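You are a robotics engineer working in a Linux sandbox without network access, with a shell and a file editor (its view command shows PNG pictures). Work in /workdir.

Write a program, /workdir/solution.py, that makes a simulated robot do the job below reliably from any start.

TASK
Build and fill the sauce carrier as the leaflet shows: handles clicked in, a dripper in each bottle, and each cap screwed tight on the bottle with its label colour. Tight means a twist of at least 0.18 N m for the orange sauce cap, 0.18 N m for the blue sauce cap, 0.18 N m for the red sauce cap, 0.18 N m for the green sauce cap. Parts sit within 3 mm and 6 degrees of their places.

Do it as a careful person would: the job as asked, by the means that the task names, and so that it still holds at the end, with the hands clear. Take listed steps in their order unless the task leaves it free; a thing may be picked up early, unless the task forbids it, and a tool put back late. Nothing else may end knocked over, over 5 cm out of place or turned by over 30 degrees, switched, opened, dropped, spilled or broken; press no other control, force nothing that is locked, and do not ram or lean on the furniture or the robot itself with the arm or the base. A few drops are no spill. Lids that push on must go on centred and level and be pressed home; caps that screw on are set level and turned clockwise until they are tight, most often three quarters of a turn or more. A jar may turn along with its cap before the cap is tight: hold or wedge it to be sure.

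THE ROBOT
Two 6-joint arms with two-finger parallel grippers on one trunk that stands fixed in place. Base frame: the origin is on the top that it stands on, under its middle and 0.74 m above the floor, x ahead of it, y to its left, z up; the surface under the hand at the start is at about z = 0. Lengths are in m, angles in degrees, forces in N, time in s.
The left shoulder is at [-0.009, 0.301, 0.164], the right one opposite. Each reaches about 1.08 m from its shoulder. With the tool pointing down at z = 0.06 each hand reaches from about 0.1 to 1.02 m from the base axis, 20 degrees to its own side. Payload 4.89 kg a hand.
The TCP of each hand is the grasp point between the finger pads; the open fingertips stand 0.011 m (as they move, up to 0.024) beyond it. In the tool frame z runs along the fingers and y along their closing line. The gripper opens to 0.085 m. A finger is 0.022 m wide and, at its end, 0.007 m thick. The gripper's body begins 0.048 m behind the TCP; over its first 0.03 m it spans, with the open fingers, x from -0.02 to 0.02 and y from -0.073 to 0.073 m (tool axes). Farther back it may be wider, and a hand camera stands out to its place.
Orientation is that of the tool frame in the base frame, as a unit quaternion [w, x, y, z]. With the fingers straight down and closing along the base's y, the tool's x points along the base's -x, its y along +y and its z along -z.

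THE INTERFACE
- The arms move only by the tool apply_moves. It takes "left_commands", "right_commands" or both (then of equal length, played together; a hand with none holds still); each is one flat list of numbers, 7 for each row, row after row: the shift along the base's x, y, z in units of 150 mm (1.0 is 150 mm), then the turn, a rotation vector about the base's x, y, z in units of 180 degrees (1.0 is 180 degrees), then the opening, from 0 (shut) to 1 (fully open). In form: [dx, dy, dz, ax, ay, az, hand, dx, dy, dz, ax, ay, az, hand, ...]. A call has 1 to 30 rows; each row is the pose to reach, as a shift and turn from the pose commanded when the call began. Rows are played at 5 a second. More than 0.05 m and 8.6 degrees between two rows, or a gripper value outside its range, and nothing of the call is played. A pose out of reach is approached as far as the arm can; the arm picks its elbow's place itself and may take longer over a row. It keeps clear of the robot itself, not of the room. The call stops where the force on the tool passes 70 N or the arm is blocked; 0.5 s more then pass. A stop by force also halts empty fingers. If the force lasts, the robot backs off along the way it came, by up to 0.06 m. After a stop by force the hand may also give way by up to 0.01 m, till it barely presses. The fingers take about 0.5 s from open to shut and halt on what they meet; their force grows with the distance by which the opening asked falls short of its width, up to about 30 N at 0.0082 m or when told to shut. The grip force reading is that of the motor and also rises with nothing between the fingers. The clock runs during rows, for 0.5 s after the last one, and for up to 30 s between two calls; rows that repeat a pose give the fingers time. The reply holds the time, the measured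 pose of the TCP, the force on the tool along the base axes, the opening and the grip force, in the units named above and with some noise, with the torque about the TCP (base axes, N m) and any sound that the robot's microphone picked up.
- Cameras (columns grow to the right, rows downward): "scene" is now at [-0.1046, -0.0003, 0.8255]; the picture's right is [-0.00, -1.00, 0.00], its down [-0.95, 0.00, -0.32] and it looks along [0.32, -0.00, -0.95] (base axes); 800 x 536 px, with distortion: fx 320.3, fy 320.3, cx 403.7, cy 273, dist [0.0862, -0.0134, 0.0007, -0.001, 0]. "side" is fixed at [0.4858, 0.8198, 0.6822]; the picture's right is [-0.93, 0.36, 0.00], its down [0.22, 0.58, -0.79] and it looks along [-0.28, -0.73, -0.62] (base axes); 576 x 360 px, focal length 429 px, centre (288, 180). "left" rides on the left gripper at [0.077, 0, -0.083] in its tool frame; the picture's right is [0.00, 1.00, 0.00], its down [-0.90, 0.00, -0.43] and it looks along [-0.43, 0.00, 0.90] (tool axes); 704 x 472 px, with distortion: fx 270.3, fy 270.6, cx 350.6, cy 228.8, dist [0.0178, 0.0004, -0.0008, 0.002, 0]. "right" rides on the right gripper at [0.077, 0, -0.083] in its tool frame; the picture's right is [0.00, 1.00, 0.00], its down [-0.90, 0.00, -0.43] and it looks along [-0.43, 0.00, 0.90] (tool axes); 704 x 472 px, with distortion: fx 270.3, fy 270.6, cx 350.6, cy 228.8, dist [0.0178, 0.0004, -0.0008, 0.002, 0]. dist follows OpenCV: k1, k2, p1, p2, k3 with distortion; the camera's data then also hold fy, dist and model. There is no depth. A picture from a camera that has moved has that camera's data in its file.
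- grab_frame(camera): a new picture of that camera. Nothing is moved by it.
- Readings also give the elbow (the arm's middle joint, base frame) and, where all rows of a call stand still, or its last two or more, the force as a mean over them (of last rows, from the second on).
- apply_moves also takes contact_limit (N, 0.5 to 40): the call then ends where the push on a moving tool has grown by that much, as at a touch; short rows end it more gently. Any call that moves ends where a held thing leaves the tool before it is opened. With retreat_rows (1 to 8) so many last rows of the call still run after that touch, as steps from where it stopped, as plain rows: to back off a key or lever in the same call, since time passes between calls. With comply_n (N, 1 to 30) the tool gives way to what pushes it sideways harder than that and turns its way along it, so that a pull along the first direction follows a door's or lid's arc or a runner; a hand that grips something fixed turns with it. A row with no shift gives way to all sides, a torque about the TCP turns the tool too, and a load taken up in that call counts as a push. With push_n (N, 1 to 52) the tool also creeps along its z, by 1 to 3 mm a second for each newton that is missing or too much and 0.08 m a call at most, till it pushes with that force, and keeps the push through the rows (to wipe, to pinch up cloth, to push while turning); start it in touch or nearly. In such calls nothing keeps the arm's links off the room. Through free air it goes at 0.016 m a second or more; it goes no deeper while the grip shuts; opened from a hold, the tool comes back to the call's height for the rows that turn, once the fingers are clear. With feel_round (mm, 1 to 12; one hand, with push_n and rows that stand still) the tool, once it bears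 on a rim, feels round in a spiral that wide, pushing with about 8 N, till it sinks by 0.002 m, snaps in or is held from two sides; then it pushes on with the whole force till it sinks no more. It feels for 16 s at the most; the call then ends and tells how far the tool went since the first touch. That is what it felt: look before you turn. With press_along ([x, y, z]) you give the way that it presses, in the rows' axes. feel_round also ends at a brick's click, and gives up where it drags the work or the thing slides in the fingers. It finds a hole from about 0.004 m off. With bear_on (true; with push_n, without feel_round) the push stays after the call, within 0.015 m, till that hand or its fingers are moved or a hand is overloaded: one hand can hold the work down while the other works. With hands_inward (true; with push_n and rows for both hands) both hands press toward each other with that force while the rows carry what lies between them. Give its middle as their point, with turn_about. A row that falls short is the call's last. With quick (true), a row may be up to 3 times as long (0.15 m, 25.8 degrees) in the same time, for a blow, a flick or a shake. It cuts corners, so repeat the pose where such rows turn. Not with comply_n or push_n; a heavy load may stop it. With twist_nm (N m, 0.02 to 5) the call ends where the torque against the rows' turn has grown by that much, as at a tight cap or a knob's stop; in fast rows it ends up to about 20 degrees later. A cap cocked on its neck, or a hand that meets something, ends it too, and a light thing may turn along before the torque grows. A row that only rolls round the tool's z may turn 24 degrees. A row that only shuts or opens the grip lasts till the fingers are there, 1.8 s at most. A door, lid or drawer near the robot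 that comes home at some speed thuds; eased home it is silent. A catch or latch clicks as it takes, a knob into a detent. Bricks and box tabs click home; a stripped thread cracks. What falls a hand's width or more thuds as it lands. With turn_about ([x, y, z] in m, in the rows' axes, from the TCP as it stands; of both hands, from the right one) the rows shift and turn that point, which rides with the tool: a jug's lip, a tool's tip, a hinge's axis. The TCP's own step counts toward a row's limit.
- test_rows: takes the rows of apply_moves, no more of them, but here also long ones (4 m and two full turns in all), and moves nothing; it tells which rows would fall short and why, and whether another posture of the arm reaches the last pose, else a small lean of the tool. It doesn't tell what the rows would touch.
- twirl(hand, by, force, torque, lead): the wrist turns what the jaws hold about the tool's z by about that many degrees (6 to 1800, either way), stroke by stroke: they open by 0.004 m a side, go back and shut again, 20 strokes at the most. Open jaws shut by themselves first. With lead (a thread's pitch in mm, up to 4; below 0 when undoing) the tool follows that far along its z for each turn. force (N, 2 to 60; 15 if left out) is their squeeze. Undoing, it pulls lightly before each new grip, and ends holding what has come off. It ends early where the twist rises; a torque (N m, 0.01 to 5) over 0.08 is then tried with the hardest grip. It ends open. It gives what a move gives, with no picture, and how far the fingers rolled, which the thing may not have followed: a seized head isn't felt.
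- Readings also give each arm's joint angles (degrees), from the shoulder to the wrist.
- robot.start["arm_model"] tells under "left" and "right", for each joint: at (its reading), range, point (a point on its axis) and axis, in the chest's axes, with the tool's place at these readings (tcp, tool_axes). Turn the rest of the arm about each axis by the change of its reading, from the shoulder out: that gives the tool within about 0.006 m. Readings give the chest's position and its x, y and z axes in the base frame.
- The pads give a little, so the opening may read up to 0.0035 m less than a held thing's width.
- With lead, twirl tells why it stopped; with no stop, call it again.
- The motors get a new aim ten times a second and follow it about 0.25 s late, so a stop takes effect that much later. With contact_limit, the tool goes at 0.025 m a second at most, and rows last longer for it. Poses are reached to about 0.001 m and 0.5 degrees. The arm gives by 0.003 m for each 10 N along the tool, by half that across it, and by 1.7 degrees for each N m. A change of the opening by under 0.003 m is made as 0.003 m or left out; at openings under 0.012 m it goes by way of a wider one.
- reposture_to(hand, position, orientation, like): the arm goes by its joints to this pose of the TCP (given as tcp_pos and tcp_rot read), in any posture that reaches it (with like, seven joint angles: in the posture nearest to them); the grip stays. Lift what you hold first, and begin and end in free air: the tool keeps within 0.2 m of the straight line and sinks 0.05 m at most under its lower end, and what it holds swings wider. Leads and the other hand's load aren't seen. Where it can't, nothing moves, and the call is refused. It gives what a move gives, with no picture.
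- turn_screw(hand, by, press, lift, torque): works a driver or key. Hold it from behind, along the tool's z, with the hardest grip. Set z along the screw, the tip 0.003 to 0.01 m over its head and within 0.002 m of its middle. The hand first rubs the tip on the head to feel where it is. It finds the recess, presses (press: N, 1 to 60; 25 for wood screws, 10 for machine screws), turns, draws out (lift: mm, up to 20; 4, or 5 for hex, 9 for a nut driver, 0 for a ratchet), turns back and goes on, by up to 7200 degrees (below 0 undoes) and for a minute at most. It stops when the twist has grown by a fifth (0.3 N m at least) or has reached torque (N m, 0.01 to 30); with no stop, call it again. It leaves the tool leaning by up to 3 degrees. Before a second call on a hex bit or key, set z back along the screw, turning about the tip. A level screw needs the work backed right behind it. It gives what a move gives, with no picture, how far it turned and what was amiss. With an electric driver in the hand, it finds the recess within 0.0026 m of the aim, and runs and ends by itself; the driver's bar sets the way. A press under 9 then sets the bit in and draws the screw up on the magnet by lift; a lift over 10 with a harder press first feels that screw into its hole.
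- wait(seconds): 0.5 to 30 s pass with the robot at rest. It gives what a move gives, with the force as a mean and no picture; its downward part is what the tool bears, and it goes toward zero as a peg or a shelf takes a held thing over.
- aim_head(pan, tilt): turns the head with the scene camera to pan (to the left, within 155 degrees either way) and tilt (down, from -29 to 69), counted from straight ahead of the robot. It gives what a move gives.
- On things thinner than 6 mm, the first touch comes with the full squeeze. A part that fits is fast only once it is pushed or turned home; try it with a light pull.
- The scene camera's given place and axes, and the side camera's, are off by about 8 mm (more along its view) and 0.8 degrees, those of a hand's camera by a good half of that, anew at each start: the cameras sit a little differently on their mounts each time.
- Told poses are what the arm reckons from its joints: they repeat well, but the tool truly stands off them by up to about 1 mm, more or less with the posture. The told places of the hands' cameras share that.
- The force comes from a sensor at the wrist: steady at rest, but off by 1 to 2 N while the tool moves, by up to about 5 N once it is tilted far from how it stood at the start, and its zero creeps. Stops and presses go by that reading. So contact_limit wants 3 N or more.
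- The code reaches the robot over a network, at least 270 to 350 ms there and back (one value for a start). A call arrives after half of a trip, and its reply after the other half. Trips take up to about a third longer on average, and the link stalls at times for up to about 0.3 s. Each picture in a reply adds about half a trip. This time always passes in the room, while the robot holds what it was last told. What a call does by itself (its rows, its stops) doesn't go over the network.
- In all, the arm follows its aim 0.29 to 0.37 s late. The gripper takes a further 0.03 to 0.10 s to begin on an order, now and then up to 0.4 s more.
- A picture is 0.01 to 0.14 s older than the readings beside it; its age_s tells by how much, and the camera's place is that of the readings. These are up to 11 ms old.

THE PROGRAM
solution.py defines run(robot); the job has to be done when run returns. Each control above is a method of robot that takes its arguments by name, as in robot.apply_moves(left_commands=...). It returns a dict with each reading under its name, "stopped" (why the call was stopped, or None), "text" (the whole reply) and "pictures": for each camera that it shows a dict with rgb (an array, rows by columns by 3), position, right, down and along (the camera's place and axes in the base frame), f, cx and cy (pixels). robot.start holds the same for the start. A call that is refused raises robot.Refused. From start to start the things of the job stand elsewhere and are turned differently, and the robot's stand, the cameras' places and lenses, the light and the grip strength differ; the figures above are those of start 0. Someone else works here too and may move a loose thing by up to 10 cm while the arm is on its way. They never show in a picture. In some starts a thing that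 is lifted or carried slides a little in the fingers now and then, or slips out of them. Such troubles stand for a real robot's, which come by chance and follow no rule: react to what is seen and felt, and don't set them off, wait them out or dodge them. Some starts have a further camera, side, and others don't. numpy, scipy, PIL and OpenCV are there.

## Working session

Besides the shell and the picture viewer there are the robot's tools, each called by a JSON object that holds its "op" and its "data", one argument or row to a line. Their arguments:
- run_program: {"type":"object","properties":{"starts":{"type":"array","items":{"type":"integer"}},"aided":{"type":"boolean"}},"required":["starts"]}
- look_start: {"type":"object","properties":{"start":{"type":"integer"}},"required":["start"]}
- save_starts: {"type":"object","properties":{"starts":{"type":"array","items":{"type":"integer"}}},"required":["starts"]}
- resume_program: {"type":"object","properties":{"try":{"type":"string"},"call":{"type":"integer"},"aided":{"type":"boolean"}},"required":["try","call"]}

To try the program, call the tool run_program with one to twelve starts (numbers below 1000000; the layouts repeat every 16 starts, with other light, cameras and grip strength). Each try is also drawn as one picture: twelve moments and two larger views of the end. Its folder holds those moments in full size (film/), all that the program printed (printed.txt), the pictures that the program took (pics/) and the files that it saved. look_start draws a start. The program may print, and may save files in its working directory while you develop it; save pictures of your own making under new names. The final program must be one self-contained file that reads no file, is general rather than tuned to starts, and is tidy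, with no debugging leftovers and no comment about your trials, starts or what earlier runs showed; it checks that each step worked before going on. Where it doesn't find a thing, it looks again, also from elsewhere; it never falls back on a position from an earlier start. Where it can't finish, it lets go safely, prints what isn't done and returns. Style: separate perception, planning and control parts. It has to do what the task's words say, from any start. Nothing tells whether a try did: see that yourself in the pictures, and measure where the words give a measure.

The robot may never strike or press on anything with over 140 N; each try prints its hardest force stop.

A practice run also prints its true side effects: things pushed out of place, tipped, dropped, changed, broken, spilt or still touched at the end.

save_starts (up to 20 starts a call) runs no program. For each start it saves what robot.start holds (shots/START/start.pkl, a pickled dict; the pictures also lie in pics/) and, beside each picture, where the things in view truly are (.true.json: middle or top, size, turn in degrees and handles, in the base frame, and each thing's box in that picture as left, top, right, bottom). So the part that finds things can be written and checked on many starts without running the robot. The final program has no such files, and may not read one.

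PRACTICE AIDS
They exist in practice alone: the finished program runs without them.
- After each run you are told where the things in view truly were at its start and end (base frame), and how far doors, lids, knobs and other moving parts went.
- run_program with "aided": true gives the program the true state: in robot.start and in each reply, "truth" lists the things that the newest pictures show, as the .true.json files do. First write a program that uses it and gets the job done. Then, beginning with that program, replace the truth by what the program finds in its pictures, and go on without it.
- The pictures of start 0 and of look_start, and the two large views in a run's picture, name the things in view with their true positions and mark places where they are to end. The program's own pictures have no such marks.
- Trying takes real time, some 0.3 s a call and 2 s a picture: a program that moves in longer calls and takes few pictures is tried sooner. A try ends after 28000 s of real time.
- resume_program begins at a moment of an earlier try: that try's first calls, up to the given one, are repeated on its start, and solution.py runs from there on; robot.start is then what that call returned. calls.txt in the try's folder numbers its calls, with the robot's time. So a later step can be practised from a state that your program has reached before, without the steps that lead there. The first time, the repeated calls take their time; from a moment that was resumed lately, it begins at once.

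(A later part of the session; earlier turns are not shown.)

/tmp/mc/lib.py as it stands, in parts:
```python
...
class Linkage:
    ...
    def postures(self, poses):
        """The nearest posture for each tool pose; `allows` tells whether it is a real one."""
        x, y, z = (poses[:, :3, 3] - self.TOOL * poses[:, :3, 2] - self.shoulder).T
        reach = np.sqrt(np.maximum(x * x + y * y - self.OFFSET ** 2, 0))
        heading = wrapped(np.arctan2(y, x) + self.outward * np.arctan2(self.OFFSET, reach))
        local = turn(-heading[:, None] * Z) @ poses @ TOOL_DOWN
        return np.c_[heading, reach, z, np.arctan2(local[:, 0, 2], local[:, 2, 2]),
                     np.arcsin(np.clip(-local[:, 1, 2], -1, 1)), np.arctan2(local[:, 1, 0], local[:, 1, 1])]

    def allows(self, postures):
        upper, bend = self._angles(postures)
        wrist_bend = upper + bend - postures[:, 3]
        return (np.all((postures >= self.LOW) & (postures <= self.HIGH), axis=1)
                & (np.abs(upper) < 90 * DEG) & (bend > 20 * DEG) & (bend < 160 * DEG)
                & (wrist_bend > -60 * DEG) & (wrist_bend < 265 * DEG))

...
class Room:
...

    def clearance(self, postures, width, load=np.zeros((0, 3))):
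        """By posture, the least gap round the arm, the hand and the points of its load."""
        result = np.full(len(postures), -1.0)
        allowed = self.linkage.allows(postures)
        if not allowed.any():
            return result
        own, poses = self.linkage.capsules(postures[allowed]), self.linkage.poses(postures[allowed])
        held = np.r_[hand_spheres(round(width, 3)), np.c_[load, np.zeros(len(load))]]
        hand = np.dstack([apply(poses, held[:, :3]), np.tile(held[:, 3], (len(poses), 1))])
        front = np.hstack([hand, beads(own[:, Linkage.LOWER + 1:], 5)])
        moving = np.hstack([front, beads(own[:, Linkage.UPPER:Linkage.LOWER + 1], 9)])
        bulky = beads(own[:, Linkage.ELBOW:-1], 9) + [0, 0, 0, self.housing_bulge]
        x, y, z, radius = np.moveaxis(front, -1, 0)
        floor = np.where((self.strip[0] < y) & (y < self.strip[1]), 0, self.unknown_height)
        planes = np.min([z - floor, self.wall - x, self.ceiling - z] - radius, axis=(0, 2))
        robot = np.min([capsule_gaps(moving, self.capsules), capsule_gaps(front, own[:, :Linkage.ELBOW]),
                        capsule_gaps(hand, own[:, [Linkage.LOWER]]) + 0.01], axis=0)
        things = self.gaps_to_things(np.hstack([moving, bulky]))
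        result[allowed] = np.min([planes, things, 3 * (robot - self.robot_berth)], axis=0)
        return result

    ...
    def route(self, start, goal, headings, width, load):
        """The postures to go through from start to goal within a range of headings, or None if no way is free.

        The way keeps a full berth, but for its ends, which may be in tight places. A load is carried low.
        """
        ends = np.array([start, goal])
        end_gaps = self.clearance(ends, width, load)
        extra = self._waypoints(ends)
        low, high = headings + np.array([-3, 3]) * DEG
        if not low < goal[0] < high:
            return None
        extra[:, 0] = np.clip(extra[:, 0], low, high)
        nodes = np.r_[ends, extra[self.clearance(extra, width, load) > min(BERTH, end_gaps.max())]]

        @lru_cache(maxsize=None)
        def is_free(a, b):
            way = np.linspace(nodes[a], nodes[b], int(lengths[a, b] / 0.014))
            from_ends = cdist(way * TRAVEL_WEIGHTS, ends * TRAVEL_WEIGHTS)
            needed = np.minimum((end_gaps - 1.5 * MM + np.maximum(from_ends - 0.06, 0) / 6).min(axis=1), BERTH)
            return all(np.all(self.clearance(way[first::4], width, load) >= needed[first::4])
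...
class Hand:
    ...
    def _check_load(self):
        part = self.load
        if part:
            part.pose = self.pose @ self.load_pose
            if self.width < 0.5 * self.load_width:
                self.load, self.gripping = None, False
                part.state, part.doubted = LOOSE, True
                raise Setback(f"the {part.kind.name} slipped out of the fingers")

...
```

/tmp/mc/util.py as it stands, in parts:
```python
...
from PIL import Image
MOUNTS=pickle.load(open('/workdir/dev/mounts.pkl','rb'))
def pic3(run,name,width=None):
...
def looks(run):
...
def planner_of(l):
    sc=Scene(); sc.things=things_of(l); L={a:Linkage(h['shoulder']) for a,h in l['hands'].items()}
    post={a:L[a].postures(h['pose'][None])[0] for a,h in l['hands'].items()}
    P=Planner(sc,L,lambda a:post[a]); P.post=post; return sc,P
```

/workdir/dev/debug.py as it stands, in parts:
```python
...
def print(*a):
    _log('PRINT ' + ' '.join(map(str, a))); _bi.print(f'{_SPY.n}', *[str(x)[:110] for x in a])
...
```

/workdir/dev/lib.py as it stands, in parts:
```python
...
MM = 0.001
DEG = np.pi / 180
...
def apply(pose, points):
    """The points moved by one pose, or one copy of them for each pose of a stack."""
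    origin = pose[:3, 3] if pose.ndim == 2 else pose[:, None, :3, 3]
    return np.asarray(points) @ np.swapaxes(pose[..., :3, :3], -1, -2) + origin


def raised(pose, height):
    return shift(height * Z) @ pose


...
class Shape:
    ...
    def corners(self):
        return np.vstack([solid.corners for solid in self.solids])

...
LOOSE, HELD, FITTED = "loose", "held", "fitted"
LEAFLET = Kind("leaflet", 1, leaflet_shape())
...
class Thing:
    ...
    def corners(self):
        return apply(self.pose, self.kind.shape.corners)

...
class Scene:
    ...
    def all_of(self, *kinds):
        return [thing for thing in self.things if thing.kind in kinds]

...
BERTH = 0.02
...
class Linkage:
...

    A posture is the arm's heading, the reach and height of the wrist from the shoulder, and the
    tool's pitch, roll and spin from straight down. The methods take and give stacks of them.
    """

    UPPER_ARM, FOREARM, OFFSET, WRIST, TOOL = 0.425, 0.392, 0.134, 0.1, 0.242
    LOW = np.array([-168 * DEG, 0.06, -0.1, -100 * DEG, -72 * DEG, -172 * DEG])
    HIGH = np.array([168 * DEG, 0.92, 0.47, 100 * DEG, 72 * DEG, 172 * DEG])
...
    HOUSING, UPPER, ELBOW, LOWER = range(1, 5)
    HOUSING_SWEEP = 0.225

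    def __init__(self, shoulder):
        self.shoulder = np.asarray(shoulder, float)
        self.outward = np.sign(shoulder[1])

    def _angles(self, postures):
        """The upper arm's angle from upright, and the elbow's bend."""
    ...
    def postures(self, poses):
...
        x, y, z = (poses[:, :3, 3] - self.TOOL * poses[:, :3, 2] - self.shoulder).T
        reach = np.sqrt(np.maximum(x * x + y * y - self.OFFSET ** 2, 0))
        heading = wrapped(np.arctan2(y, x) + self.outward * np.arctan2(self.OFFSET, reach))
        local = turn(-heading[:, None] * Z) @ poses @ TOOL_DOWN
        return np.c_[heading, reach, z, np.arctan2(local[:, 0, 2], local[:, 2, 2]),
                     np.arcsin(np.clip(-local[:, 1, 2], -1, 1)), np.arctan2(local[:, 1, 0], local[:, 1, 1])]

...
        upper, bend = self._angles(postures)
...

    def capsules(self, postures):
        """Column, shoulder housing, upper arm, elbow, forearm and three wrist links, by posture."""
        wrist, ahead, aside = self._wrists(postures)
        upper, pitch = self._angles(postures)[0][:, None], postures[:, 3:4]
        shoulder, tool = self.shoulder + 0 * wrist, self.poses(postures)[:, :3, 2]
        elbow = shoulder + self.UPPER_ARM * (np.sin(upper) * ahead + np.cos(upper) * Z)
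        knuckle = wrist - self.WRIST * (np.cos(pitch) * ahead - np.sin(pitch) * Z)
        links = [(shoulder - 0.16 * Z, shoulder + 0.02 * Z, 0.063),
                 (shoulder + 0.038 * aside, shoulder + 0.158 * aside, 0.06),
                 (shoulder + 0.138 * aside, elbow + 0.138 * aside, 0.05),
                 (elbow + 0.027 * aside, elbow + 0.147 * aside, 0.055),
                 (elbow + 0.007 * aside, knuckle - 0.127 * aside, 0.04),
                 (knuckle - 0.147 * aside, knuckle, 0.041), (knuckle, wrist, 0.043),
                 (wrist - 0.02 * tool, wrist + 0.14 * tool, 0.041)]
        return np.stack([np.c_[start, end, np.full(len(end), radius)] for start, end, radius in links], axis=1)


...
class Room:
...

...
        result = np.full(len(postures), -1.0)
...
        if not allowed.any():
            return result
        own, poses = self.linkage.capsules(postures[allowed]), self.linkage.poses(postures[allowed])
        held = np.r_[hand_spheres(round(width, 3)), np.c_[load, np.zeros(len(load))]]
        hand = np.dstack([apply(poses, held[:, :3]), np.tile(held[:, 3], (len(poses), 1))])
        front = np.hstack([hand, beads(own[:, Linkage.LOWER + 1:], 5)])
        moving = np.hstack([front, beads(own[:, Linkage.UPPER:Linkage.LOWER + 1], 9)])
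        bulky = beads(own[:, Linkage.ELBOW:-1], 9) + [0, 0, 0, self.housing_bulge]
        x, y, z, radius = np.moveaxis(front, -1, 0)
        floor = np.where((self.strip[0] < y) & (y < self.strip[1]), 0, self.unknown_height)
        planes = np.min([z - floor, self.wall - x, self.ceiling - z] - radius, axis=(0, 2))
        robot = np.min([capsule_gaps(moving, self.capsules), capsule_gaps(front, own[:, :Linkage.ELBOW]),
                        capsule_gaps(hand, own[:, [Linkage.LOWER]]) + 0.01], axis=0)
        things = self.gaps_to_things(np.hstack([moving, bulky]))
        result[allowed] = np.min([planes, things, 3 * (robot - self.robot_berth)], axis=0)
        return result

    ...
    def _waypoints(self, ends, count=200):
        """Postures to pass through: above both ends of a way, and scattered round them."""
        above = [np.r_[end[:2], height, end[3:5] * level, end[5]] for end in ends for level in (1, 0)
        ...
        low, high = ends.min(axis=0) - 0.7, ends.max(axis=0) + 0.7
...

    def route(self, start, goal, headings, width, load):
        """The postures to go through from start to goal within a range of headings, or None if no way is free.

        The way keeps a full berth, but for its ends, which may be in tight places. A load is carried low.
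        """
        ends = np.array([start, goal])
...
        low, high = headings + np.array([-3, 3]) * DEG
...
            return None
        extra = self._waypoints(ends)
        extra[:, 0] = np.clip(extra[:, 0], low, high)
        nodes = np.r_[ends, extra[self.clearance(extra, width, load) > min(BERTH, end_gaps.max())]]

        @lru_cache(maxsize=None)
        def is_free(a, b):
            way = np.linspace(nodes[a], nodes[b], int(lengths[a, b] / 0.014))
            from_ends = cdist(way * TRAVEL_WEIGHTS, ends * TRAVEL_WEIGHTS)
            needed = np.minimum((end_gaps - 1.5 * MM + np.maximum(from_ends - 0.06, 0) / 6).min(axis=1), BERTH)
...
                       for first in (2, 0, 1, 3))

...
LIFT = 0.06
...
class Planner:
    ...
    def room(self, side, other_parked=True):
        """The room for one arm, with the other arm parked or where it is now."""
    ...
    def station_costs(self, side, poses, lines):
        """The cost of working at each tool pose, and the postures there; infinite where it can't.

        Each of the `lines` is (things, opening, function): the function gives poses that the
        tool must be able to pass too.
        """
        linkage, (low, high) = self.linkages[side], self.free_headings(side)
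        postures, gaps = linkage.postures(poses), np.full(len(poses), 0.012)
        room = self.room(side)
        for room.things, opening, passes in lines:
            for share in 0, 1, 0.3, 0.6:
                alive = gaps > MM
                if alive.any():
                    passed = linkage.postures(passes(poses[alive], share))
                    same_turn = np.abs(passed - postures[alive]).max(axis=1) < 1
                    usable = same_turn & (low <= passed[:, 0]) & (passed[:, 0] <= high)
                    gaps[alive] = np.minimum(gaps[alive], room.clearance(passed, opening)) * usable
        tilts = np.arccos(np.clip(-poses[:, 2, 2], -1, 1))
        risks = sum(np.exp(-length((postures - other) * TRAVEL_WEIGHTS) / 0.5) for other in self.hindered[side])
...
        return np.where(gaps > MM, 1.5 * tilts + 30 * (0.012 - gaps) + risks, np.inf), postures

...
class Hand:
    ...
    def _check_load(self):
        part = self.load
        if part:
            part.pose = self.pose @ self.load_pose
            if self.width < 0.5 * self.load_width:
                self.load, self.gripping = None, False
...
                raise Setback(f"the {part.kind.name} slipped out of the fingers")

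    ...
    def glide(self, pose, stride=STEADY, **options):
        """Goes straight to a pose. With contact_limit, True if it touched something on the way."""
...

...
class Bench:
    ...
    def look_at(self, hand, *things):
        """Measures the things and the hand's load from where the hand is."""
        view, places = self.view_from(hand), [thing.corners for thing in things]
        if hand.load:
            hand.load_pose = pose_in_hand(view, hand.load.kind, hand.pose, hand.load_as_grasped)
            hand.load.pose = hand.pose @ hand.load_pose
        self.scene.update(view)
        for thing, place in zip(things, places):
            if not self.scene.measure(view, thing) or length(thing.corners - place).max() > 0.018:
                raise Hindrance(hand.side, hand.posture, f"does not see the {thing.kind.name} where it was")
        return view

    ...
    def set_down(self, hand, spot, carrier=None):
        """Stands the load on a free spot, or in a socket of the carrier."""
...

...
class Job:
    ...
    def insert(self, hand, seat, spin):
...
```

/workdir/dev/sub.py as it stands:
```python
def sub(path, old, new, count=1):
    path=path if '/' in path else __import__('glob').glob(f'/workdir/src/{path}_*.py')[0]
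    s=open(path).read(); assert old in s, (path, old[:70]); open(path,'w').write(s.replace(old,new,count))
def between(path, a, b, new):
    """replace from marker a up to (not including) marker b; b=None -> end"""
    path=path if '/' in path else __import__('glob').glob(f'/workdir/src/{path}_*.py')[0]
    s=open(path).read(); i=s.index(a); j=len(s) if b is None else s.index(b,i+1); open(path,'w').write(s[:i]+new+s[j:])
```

View /workdir/runs/034_start223/film.png

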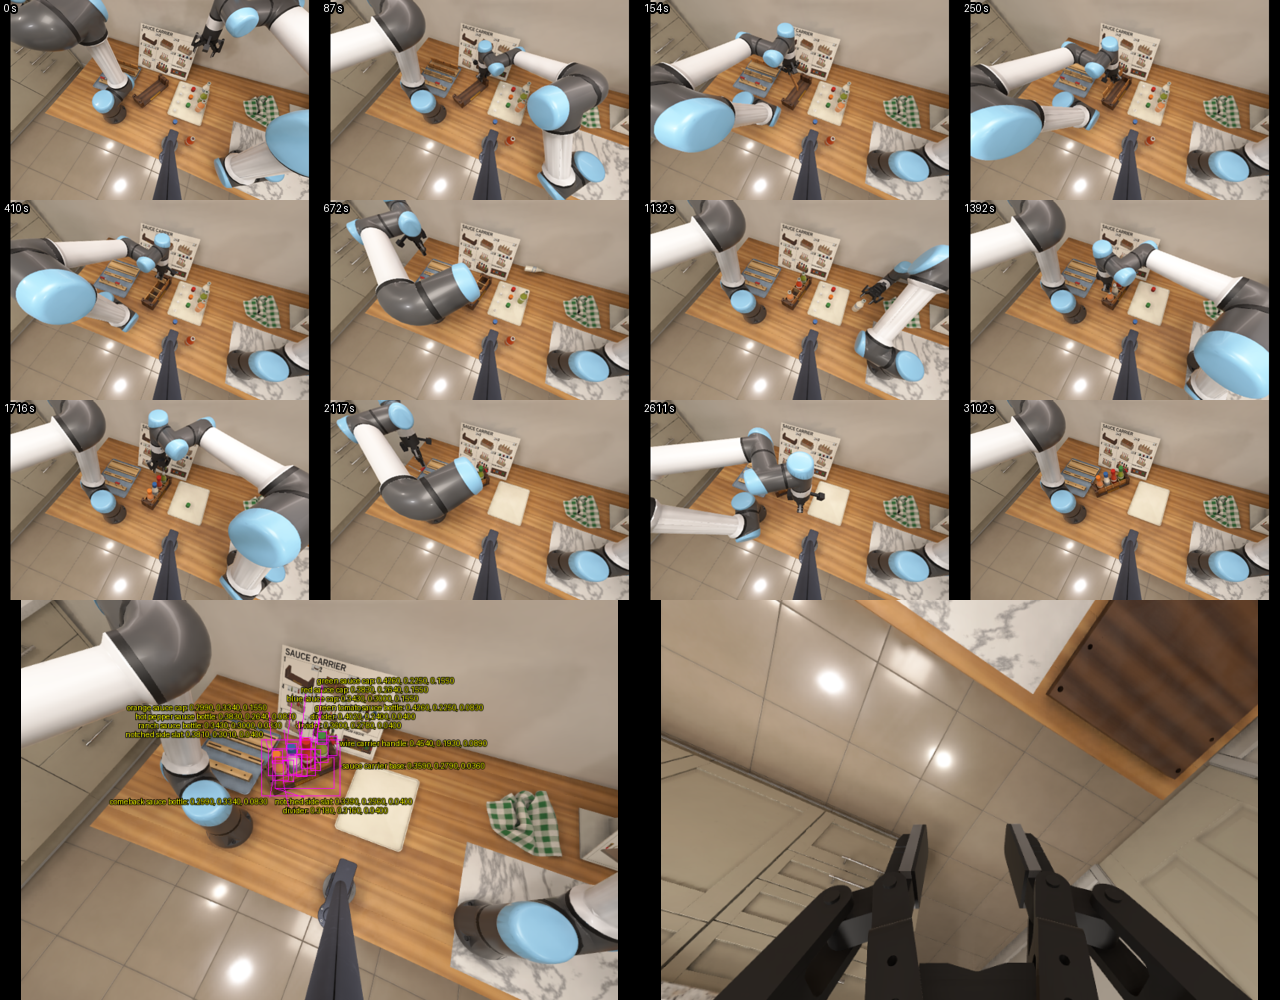

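```bash
cd /workdir/dev && grep -n "allows" ../src/*.py *.py | grep -v "^lib.py\|solution_" ; cat > /tmp/e8.py <<'EOF'
import sys; sys.path.insert(0,'/workdir/dev')
from sub import *
between('f','    def allows','    def capsules','''    def overreach(self, postures):
        """By what angle each posture goes beyond the arm's range; below zero within it."""
        upper, bend = self._angles(postures)
        joints = np.c_[upper, bend, upper + bend - postures[:, 3]]
        return np.c_[np.maximum(self.LOW - postures, postures - self.HIGH) * [1, 5, 5, 1, 1, 1],
                     np.maximum(self.JOINTS_LOW - joints, joints - self.JOINTS_HIGH)].max(axis=1)

''')
sub('f','''    HOUSING, UPPER''','''    JOINTS_LOW, JOINTS_HIGH = np.array([(-90, 20, -60), (90, 160, 265)]) * DEG  # shoulder, elbow, wrist
    HOUSING, UPPER''')
sub('f','`allows` tells','`overreach` tells')
sub('f','''    def clearance(self, postures, width, load=np.zeros((0, 3))):
        """By posture, the least gap round the arm, the hand and the points of its load."""
        result = np.full(len(postures), -1.0)
        allowed = self.linkage.allows(postures)
''','''    def clearance(self, postures, width, load=np.zeros((0, 3)), leeway=0.0):
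        """By posture, the least gap round the arm, the hand and the points of its load; -1 if out of range."""
        result = np.full(len(postures), -1.0)
        allowed = self.linkage.overreach(postures) <= leeway
''')
sub('f','''        end_gaps = self.clearance(ends, width, load)
        extra = self._waypoints(ends)
        low, high = headings + np.array([-3, 3]) * DEG
        if not low < goal[0] < high:
            return None
''','''        overreach = self.linkage.overreach(ends)
        leeway = max(overreach.max() + DEG, 0)
        end_gaps = self.clearance(ends, width, load, leeway)
        low, high = headings + np.array([-3, 3]) * DEG
        if not low < goal[0] < high or overreach[1] > 3 * DEG:
            return None
        extra = self._waypoints(ends)
''')
sub('f','''            needed = np.minimum((end_gaps - 1.5 * MM + np.maximum(from_ends - 0.06, 0) / 6).min(axis=1), BERTH)
            return all(np.all(self.clearance(way[first::4], width, load) >= needed[first::4])
''','''            needed = np.minimum((end_gaps - 1.5 * MM + np.maximum(from_ends - 0.06, 0) / 6).min(axis=1), BERTH)
            needed = np.where(from_ends.min(axis=1) > 0.08, np.maximum(needed, 0), needed)
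            return all(np.all(self.clearance(way[first::4], width, load, leeway) >= needed[first::4])
''')
sub('g','''        return np.where(gaps > MM, 1.5 * tilts''','''        risks += 3 * np.maximum(linkage.overreach(postures) + 7 * DEG, 0)
        return np.where(gaps > MM, 1.5 * tilts''')
sub('h','''                part.state, part.doubted = LOOSE, True
''','''                part.pose, part.state, part.doubted = raised(part.pose, -part.corners[:, 2].min()), LOOSE, True
''')
sub('i','''            if hand.load:
                self.set_down(hand, *self.origin)
''','''            if hand.load:
                if hand.among_things:
                    hand.among_things = False
                    hand.glide(raised(hand.pose, LIFT))
                self.set_down(hand, *self.origin)
''')
EOF
python /tmp/e8.py && ./build.sh && python lint.py; cat > t_ends.py <<'EOF'
from util import *
# end gaps and overreach at all looks
G=[]
for run in sorted(glob.glob('/workdir/runs/033_*')):
    run=run.split('/')[-1]; L=looks(run); prev={}
    for l in L:
        sc,P=planner_of(l); s=l['side']; h=l['hands'][s]
        if not sc.all_of(LEAFLET): continue
        load=np.zeros((0,3)) if h['load'] is None else apply(h['load_pose'],sc.things[h['load']].kind.shape.extremes)
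        r=P.room(s,False); p=P.post[s][None]
        g=r.clearance(p,h['width'],load,1)[0]; g2=r.clearance(p,max(h['width'],prev.get(s,0)),load,1)[0]; prev[s]=h['width']
        G.append((g,g2,P.linkages[s].overreach(p)[0]/DEG,run,l['n']))
print(len(G))
for k in 0,1: print([(round(g[k]*1000,1),g[3][-3:],g[4]) for g in sorted(G,key=lambda g:g[k])[:12]])
print([(round(g[2],1),g[3][-3:],g[4]) for g in sorted(G,key=lambda g:-g[2])[:12]])
EOF
python t_ends.py | sed 's/np.float64//g'
```

```text
../src/f_arm.py:56:        """The nearest posture for each tool pose; `allows` tells whether it is a real one."""
../src/f_arm.py:64:    def allows(self, postures):
../src/f_arm.py:156:        allowed = self.linkage.allows(postures)
../src/h_hand.py:134:        """Makes small corrections till the TCP, or a point beyond it, is as near to its aim as the arm allows."""
2536 lines
1223
[((-25.4), '210', 199), ((0.3), '219', 628), ((3.1), '213', 587), ((5.7), '213', 592), ((5.9), '219', 637), ((7.9), '210', 311), ((9.6), '208', 283), ((9.7), '212', 570), ((9.9), '217', 239), ((10.2), '218', 276), ((10.5), '212', 190), ((10.7), '221', 233)]
[((-25.4), '210', 199), ((0.3), '219', 628), ((3.1), '213', 587), ((5.7), '213', 592), ((5.9), '219', 637), ((6.0), '212', 570), ((8.5), '210', 311), ((9.6), '208', 283), ((9.9), '217', 239), ((10.2), '218', 276), ((10.5), '212', 190), ((10.7), '221', 233)]
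[((-0.0), '221', 547), ((-2.2), '212', 428), ((-2.2), '208', 65), ((-2.8), '212', 521), ((-2.8), '208', 40), ((-2.9), '210', 233), ((-3.0), '212', 554), ((-3.1), '210', 238), ((-3.2), '212', 432), ((-3.3), '219', 563), ((-3.4), '221', 544), ((-3.4), '221', 535)]
```

```bash
cd /workdir; ls; wc -l src/*.py; cat dev/build.sh
```

```text
dev
pics
runs
shots
solution.py
src
start0
truth16.txt
    21 src/a_head.py
   268 src/b_geometry.py
   287 src/c_kit.py
   267 src/d_vision.py
   401 src/e_finding.py
   230 src/f_arm.py
   365 src/g_plans.py
   213 src/h_hand.py
   484 src/i_job.py
  2536 total
#!/bin/bash
# build.sh        -> dev/lib.py only;  build.sh debug [extra.py] -> solution.py with logging;  build.sh final -> clean solution.py
cd /workdir; cat src/[a-z]_*.py > dev/lib.py
if [ "$1" = debug ]; then cat dev/lib.py dev/debug.py $2 > solution.py; fi
if [ "$1" = final ]; then cp dev/lib.py solution.py; fi
python -c "import ast;ast.parse(open('/workdir/dev/lib.py').read())"
```

```bash
cd /workdir; cat src/f_arm.py
```

```text
# ======================================================================================
# Planning: the arms and the room that they need
# ======================================================================================

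TOOL_DOWN = turn(Y * np.pi)
CRUISE = 0.42
BERTH = 0.02
TRAVEL_WEIGHTS = np.array([0.6, 1, 1, 0.33, 0.33, 0.2])

# A capsule is a row of seven numbers: two end points and a radius.
CAMERA_POLE = np.array([[0, 0, 0, 0, 0, 0.075, 0.058], [-0.1, 0, 0.11, 0.055, 0, 0.11, 0.033],
                        [-0.01, 0, 0.12, -0.17, 0, 0.85, 0.03]])
HAND_CAPSULES = np.array([[-0.03, 0, -0.1, 0.08, 0, -0.1, 0.036], [0, -0.05, -0.055, 0, 0.05, -0.055, 0.04],
                          [0, -0.04, -0.01, 0, 0.04, -0.01, 0.03]])


class Linkage:
    """One arm, elbow up and wrist outward.

    A posture is the arm's heading, the reach and height of the wrist from the shoulder, and the
    tool's pitch, roll and spin from straight down. The methods take and give stacks of them.
    """

    UPPER_ARM, FOREARM, OFFSET, WRIST, TOOL = 0.425, 0.392, 0.134, 0.1, 0.242
    LOW = np.array([-168 * DEG, 0.06, -0.1, -100 * DEG, -72 * DEG, -172 * DEG])
    HIGH = np.array([168 * DEG, 0.92, 0.47, 100 * DEG, 72 * DEG, 172 * DEG])
    JOINTS_LOW, JOINTS_HIGH = np.array([(-90, 20, -60), (90, 160, 265)]) * DEG  # shoulder, elbow, wrist
    HOUSING, UPPER, ELBOW, LOWER = range(1, 5)
    HOUSING_SWEEP = 0.225

    def __init__(self, shoulder):
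        self.shoulder = np.asarray(shoulder, float)
        self.outward = np.sign(shoulder[1])

    def _angles(self, postures):
        """The upper arm's angle from upright, and the elbow's bend."""
        reach, height, pitch = postures.T[1:4]
        out, up = reach - self.WRIST * np.cos(pitch), height + self.WRIST * np.sin(pitch)
        excess = out ** 2 + up ** 2 - self.UPPER_ARM ** 2 - self.FOREARM ** 2
        bend = np.arccos(np.clip(excess / (2 * self.UPPER_ARM * self.FOREARM), -1, 1))
        lead = np.arctan2(self.FOREARM * np.sin(bend), self.UPPER_ARM + self.FOREARM * np.cos(bend))
        return np.arctan2(out, up) - lead, bend

    def _wrists(self, postures):
        heading, reach, height = postures.T[:3, :, None]
        ahead = np.cos(heading) * X + np.sin(heading) * Y
        aside = self.outward * np.cross(ahead, Z)
        return self.shoulder + reach * ahead + self.OFFSET * aside + height * Z, ahead, aside

    def poses(self, postures):
        turned = Rotation.from_rotvec(postures[:, :1] * Z) * Rotation.from_euler("YXZ", postures[:, 3:])
        return shift(self._wrists(postures)[0]) @ turn(turned.as_rotvec()) @ TOOL_DOWN @ shift(self.TOOL * Z)

    def postures(self, poses):
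        """The nearest posture for each tool pose; `overreach` tells whether it is a real one."""
        x, y, z = (poses[:, :3, 3] - self.TOOL * poses[:, :3, 2] - self.shoulder).T
        reach = np.sqrt(np.maximum(x * x + y * y - self.OFFSET ** 2, 0))
        heading = wrapped(np.arctan2(y, x) + self.outward * np.arctan2(self.OFFSET, reach))
        local = turn(-heading[:, None] * Z) @ poses @ TOOL_DOWN
        return np.c_[heading, reach, z, np.arctan2(local[:, 0, 2], local[:, 2, 2]),
                     np.arcsin(np.clip(-local[:, 1, 2], -1, 1)), np.arctan2(local[:, 1, 0], local[:, 1, 1])]

    def overreach(self, postures):
        """By what angle each posture goes beyond the arm's range; below zero within it."""
        upper, bend = self._angles(postures)
        joints = np.c_[upper, bend, upper + bend - postures[:, 3]]
        return np.c_[np.maximum(self.LOW - postures, postures - self.HIGH) * [1, 5, 5, 1, 1, 1],
                     np.maximum(self.JOINTS_LOW - joints, joints - self.JOINTS_HIGH)].max(axis=1)

    def capsules(self, postures):
        """Column, shoulder housing, upper arm, elbow, forearm and three wrist links, by posture."""
        wrist, ahead, aside = self._wrists(postures)
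        upper, pitch = self._angles(postures)[0][:, None], postures[:, 3:4]
        shoulder, tool = self.shoulder + 0 * wrist, self.poses(postures)[:, :3, 2]
        elbow = shoulder + self.UPPER_ARM * (np.sin(upper) * ahead + np.cos(upper) * Z)
        knuckle = wrist - self.WRIST * (np.cos(pitch) * ahead - np.sin(pitch) * Z)
        links = [(shoulder - 0.16 * Z, shoulder + 0.02 * Z, 0.063),
                 (shoulder + 0.038 * aside, shoulder + 0.158 * aside, 0.06),
                 (shoulder + 0.138 * aside, elbow + 0.138 * aside, 0.05),
                 (elbow + 0.027 * aside, elbow + 0.147 * aside, 0.055),
                 (elbow + 0.007 * aside, knuckle - 0.127 * aside, 0.04),
                 (knuckle - 0.147 * aside, knuckle, 0.041), (knuckle, wrist, 0.043),
                 (wrist - 0.02 * tool, wrist + 0.14 * tool, 0.041)]
        return np.stack([np.c_[start, end, np.full(len(end), radius)] for start, end, radius in links], axis=1)


def beads(capsules, count):
    """Spheres (x, y, z, radius) along capsules; the capsules' axis of the array becomes theirs."""
    first, last = capsules[..., [0, 1, 2, 6]], capsules[..., 3:]
    return np.concatenate(list(np.linspace(first, last, count)), axis=-2)


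def capsule_gaps(spheres, capsules):
    """By posture, the least gap between any of its spheres and any of its capsules."""
    axes = capsules[..., None, :, 3:6] - capsules[..., None, :, :3]
    offsets = spheres[..., None, :3] - capsules[..., None, :, :3]
    along = np.clip(np.sum(offsets * axes, axis=-1) / np.sum(axes * axes, axis=-1), 0, 1)
    gaps = length(offsets - along[..., None] * axes) - spheres[..., 3:] - capsules[..., None, :, 6]
    return gaps.min(axis=(1, 2))


def shape_of(capsules):
    shape = Shape()
    for capsule in capsules:
        axis, radius = capsule[3:6] - capsule[:3], capsule[6] / MM
        frame = shift(capsule[:3]) @ turn(Rotation.align_vectors([axis], [Z])[0].as_rotvec())
        shape.lathe([(-0.7 * radius, radius), (length(axis) / MM + 0.7 * radius, radius)], frame)
    return shape


@lru_cache(maxsize=None)
def hand_spheres(width):
    """Spheres that fill the fingers, the palm and the camera's housings, in the tool frame."""
    spheres = []
    for box in hand_shape(width).solids + CAMERA_HOUSINGS.solids:
        size = box.high - box.low
        counts = np.ceil(size / np.clip(1.4 * size.min(), 0.008, 0.021)).astype(int)
        middles = box.low + (grid(*map(np.arange, counts)) + 0.5) * size / counts
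        spheres.append(np.c_[middles, np.full(len(middles), 0.35 * length(size / counts))])
    return np.vstack(spheres)


@dataclass
class Room:
    """What one arm has to keep clear of: things, capsules, and the planes round its work.

    Only the `strip` of the table (from y, to y) is known; elsewhere the hand stays high.
    """
    linkage: Linkage
    things: list
    capsules: np.ndarray
    wall: float
    strip: tuple = (0, 0)
    ceiling = 0.68
    unknown_height = 0.27
    robot_berth = 0.031
    housing_bulge = 0.026

    def gaps_to_things(self, spheres):
        gaps = np.full(spheres.shape[:-1], 2 * BERTH)
        for thing in self.things:
            shape = thing.kind.shape
            extent = length(shape.bounds.high - shape.middle)
            near = length(spheres[..., :3] - thing.middle) - spheres[..., 3] < extent + gaps
            local = apply(inverse(thing.pose), spheres[near, :3])
            nearer = shape.bounds.distance(local) - spheres[near, 3] < gaps[near]
            near[near] = nearer
            if nearer.any():
                gaps[near] = np.minimum(gaps[near], shape.distance(local[nearer]) - spheres[near, 3])
        return gaps.min(axis=-1)

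    def clearance(self, postures, width, load=np.zeros((0, 3)), leeway=0.0):
        """By posture, the least gap round the arm, the hand and the points of its load; -1 if out of range."""
        result = np.full(len(postures), -1.0)
        allowed = self.linkage.overreach(postures) <= leeway
        if not allowed.any():
            return result
        own, poses = self.linkage.capsules(postures[allowed]), self.linkage.poses(postures[allowed])
        held = np.r_[hand_spheres(round(width, 3)), np.c_[load, np.zeros(len(load))]]
        hand = np.dstack([apply(poses, held[:, :3]), np.tile(held[:, 3], (len(poses), 1))])
        front = np.hstack([hand, beads(own[:, Linkage.LOWER + 1:], 5)])
        moving = np.hstack([front, beads(own[:, Linkage.UPPER:Linkage.LOWER + 1], 9)])
        bulky = beads(own[:, Linkage.ELBOW:-1], 9) + [0, 0, 0, self.housing_bulge]
        x, y, z, radius = np.moveaxis(front, -1, 0)
        floor = np.where((self.strip[0] < y) & (y < self.strip[1]), 0, self.unknown_height)
        planes = np.min([z - floor, self.wall - x, self.ceiling - z] - radius, axis=(0, 2))
        robot = np.min([capsule_gaps(moving, self.capsules), capsule_gaps(front, own[:, :Linkage.ELBOW]),
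                        capsule_gaps(hand, own[:, [Linkage.LOWER]]) + 0.01], axis=0)
        things = self.gaps_to_things(np.hstack([moving, bulky]))
        result[allowed] = np.min([planes, things, 3 * (robot - self.robot_berth)], axis=0)
        return result

    def free_headings(self, posture, berth):
        """The range that the arm can swing through while its shoulder housing gives things this berth."""
        ends = []
        for limit in Linkage.LOW[0], Linkage.HIGH[0]:
            sweep = np.linspace(posture, np.r_[limit, posture[1:]], 240)
            gaps = self.gaps_to_things(beads(self.linkage.capsules(sweep)[:, [Linkage.HOUSING]], 4))
            ends.append(sweep[np.cumprod(gaps >= min(gaps[0], berth)).sum() - 1, 0])
        return ends

    def _waypoints(self, ends, count=200):
        """Postures to pass through: above both ends of a way, and scattered round them."""
        above = [np.r_[end[:2], height, end[3:5] * level, end[5]] for end in ends for level in (1, 0)
                 for height in np.arange(CRUISE, min(end[2] + 0.01, CRUISE - 0.01), -0.035)]
        low, high = ends.min(axis=0) - 0.7, ends.max(axis=0) + 0.7
        low[1:5], high[1:5] = (0.22, 0.24, 0, 0), (0.65, CRUISE + 0.01, 0, 0)
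        return np.r_[np.unique(np.round(above, 3), axis=0), np.random.default_rng(0).uniform(low, high, (count, 6))]

    def route(self, start, goal, headings, width, load):
        """The postures to go through from start to goal within a range of headings, or None if no way is free.

        The way keeps a full berth, but for its ends, which may be in tight places. A load is carried low.
        """
        ends = np.array([start, goal])
        overreach = self.linkage.overreach(ends)
        leeway = max(overreach.max() + DEG, 0)
        end_gaps = self.clearance(ends, width, load, leeway)
        low, high = headings + np.array([-3, 3]) * DEG
        if not low < goal[0] < high or overreach[1] > 3 * DEG:
            return None
        extra = self._waypoints(ends)
        extra[:, 0] = np.clip(extra[:, 0], low, high)
        nodes = np.r_[ends, extra[self.clearance(extra, width, load) > min(BERTH, end_gaps.max())]]

        @lru_cache(maxsize=None)
        def is_free(a, b):
            way = np.linspace(nodes[a], nodes[b], int(lengths[a, b] / 0.014))
            from_ends = cdist(way * TRAVEL_WEIGHTS, ends * TRAVEL_WEIGHTS)
            needed = np.minimum((end_gaps - 1.5 * MM + np.maximum(from_ends - 0.06, 0) / 6).min(axis=1), BERTH)
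            needed = np.where(from_ends.min(axis=1) > 0.08, np.maximum(needed, 0), needed)
            return all(np.all(self.clearance(way[first::4], width, load, leeway) >= needed[first::4])
                       for first in (2, 0, 1, 3))

        lengths = cdist(nodes * TRAVEL_WEIGHTS, nodes * TRAVEL_WEIGHTS) + 0.1
        costs = lengths * np.exp(2 * bool(len(load)) * np.add.outer(nodes[:, 2], nodes[:, 2]))
        for _ in range(500):
            totals, previous = dijkstra(costs, indices=1, return_predecessors=True)
            if np.isinf(totals[0]):
                break
            path = [0]
            while path[-1] != 1:
                path.append(previous[path[-1]])
            blocked = next((leg for leg in zip(path, path[1:]) if not is_free(*sorted(leg))), None)
            if blocked is None:
                return nodes[path[1:]]
            costs[blocked] = costs[blocked[::-1]] = 0
        return None
```

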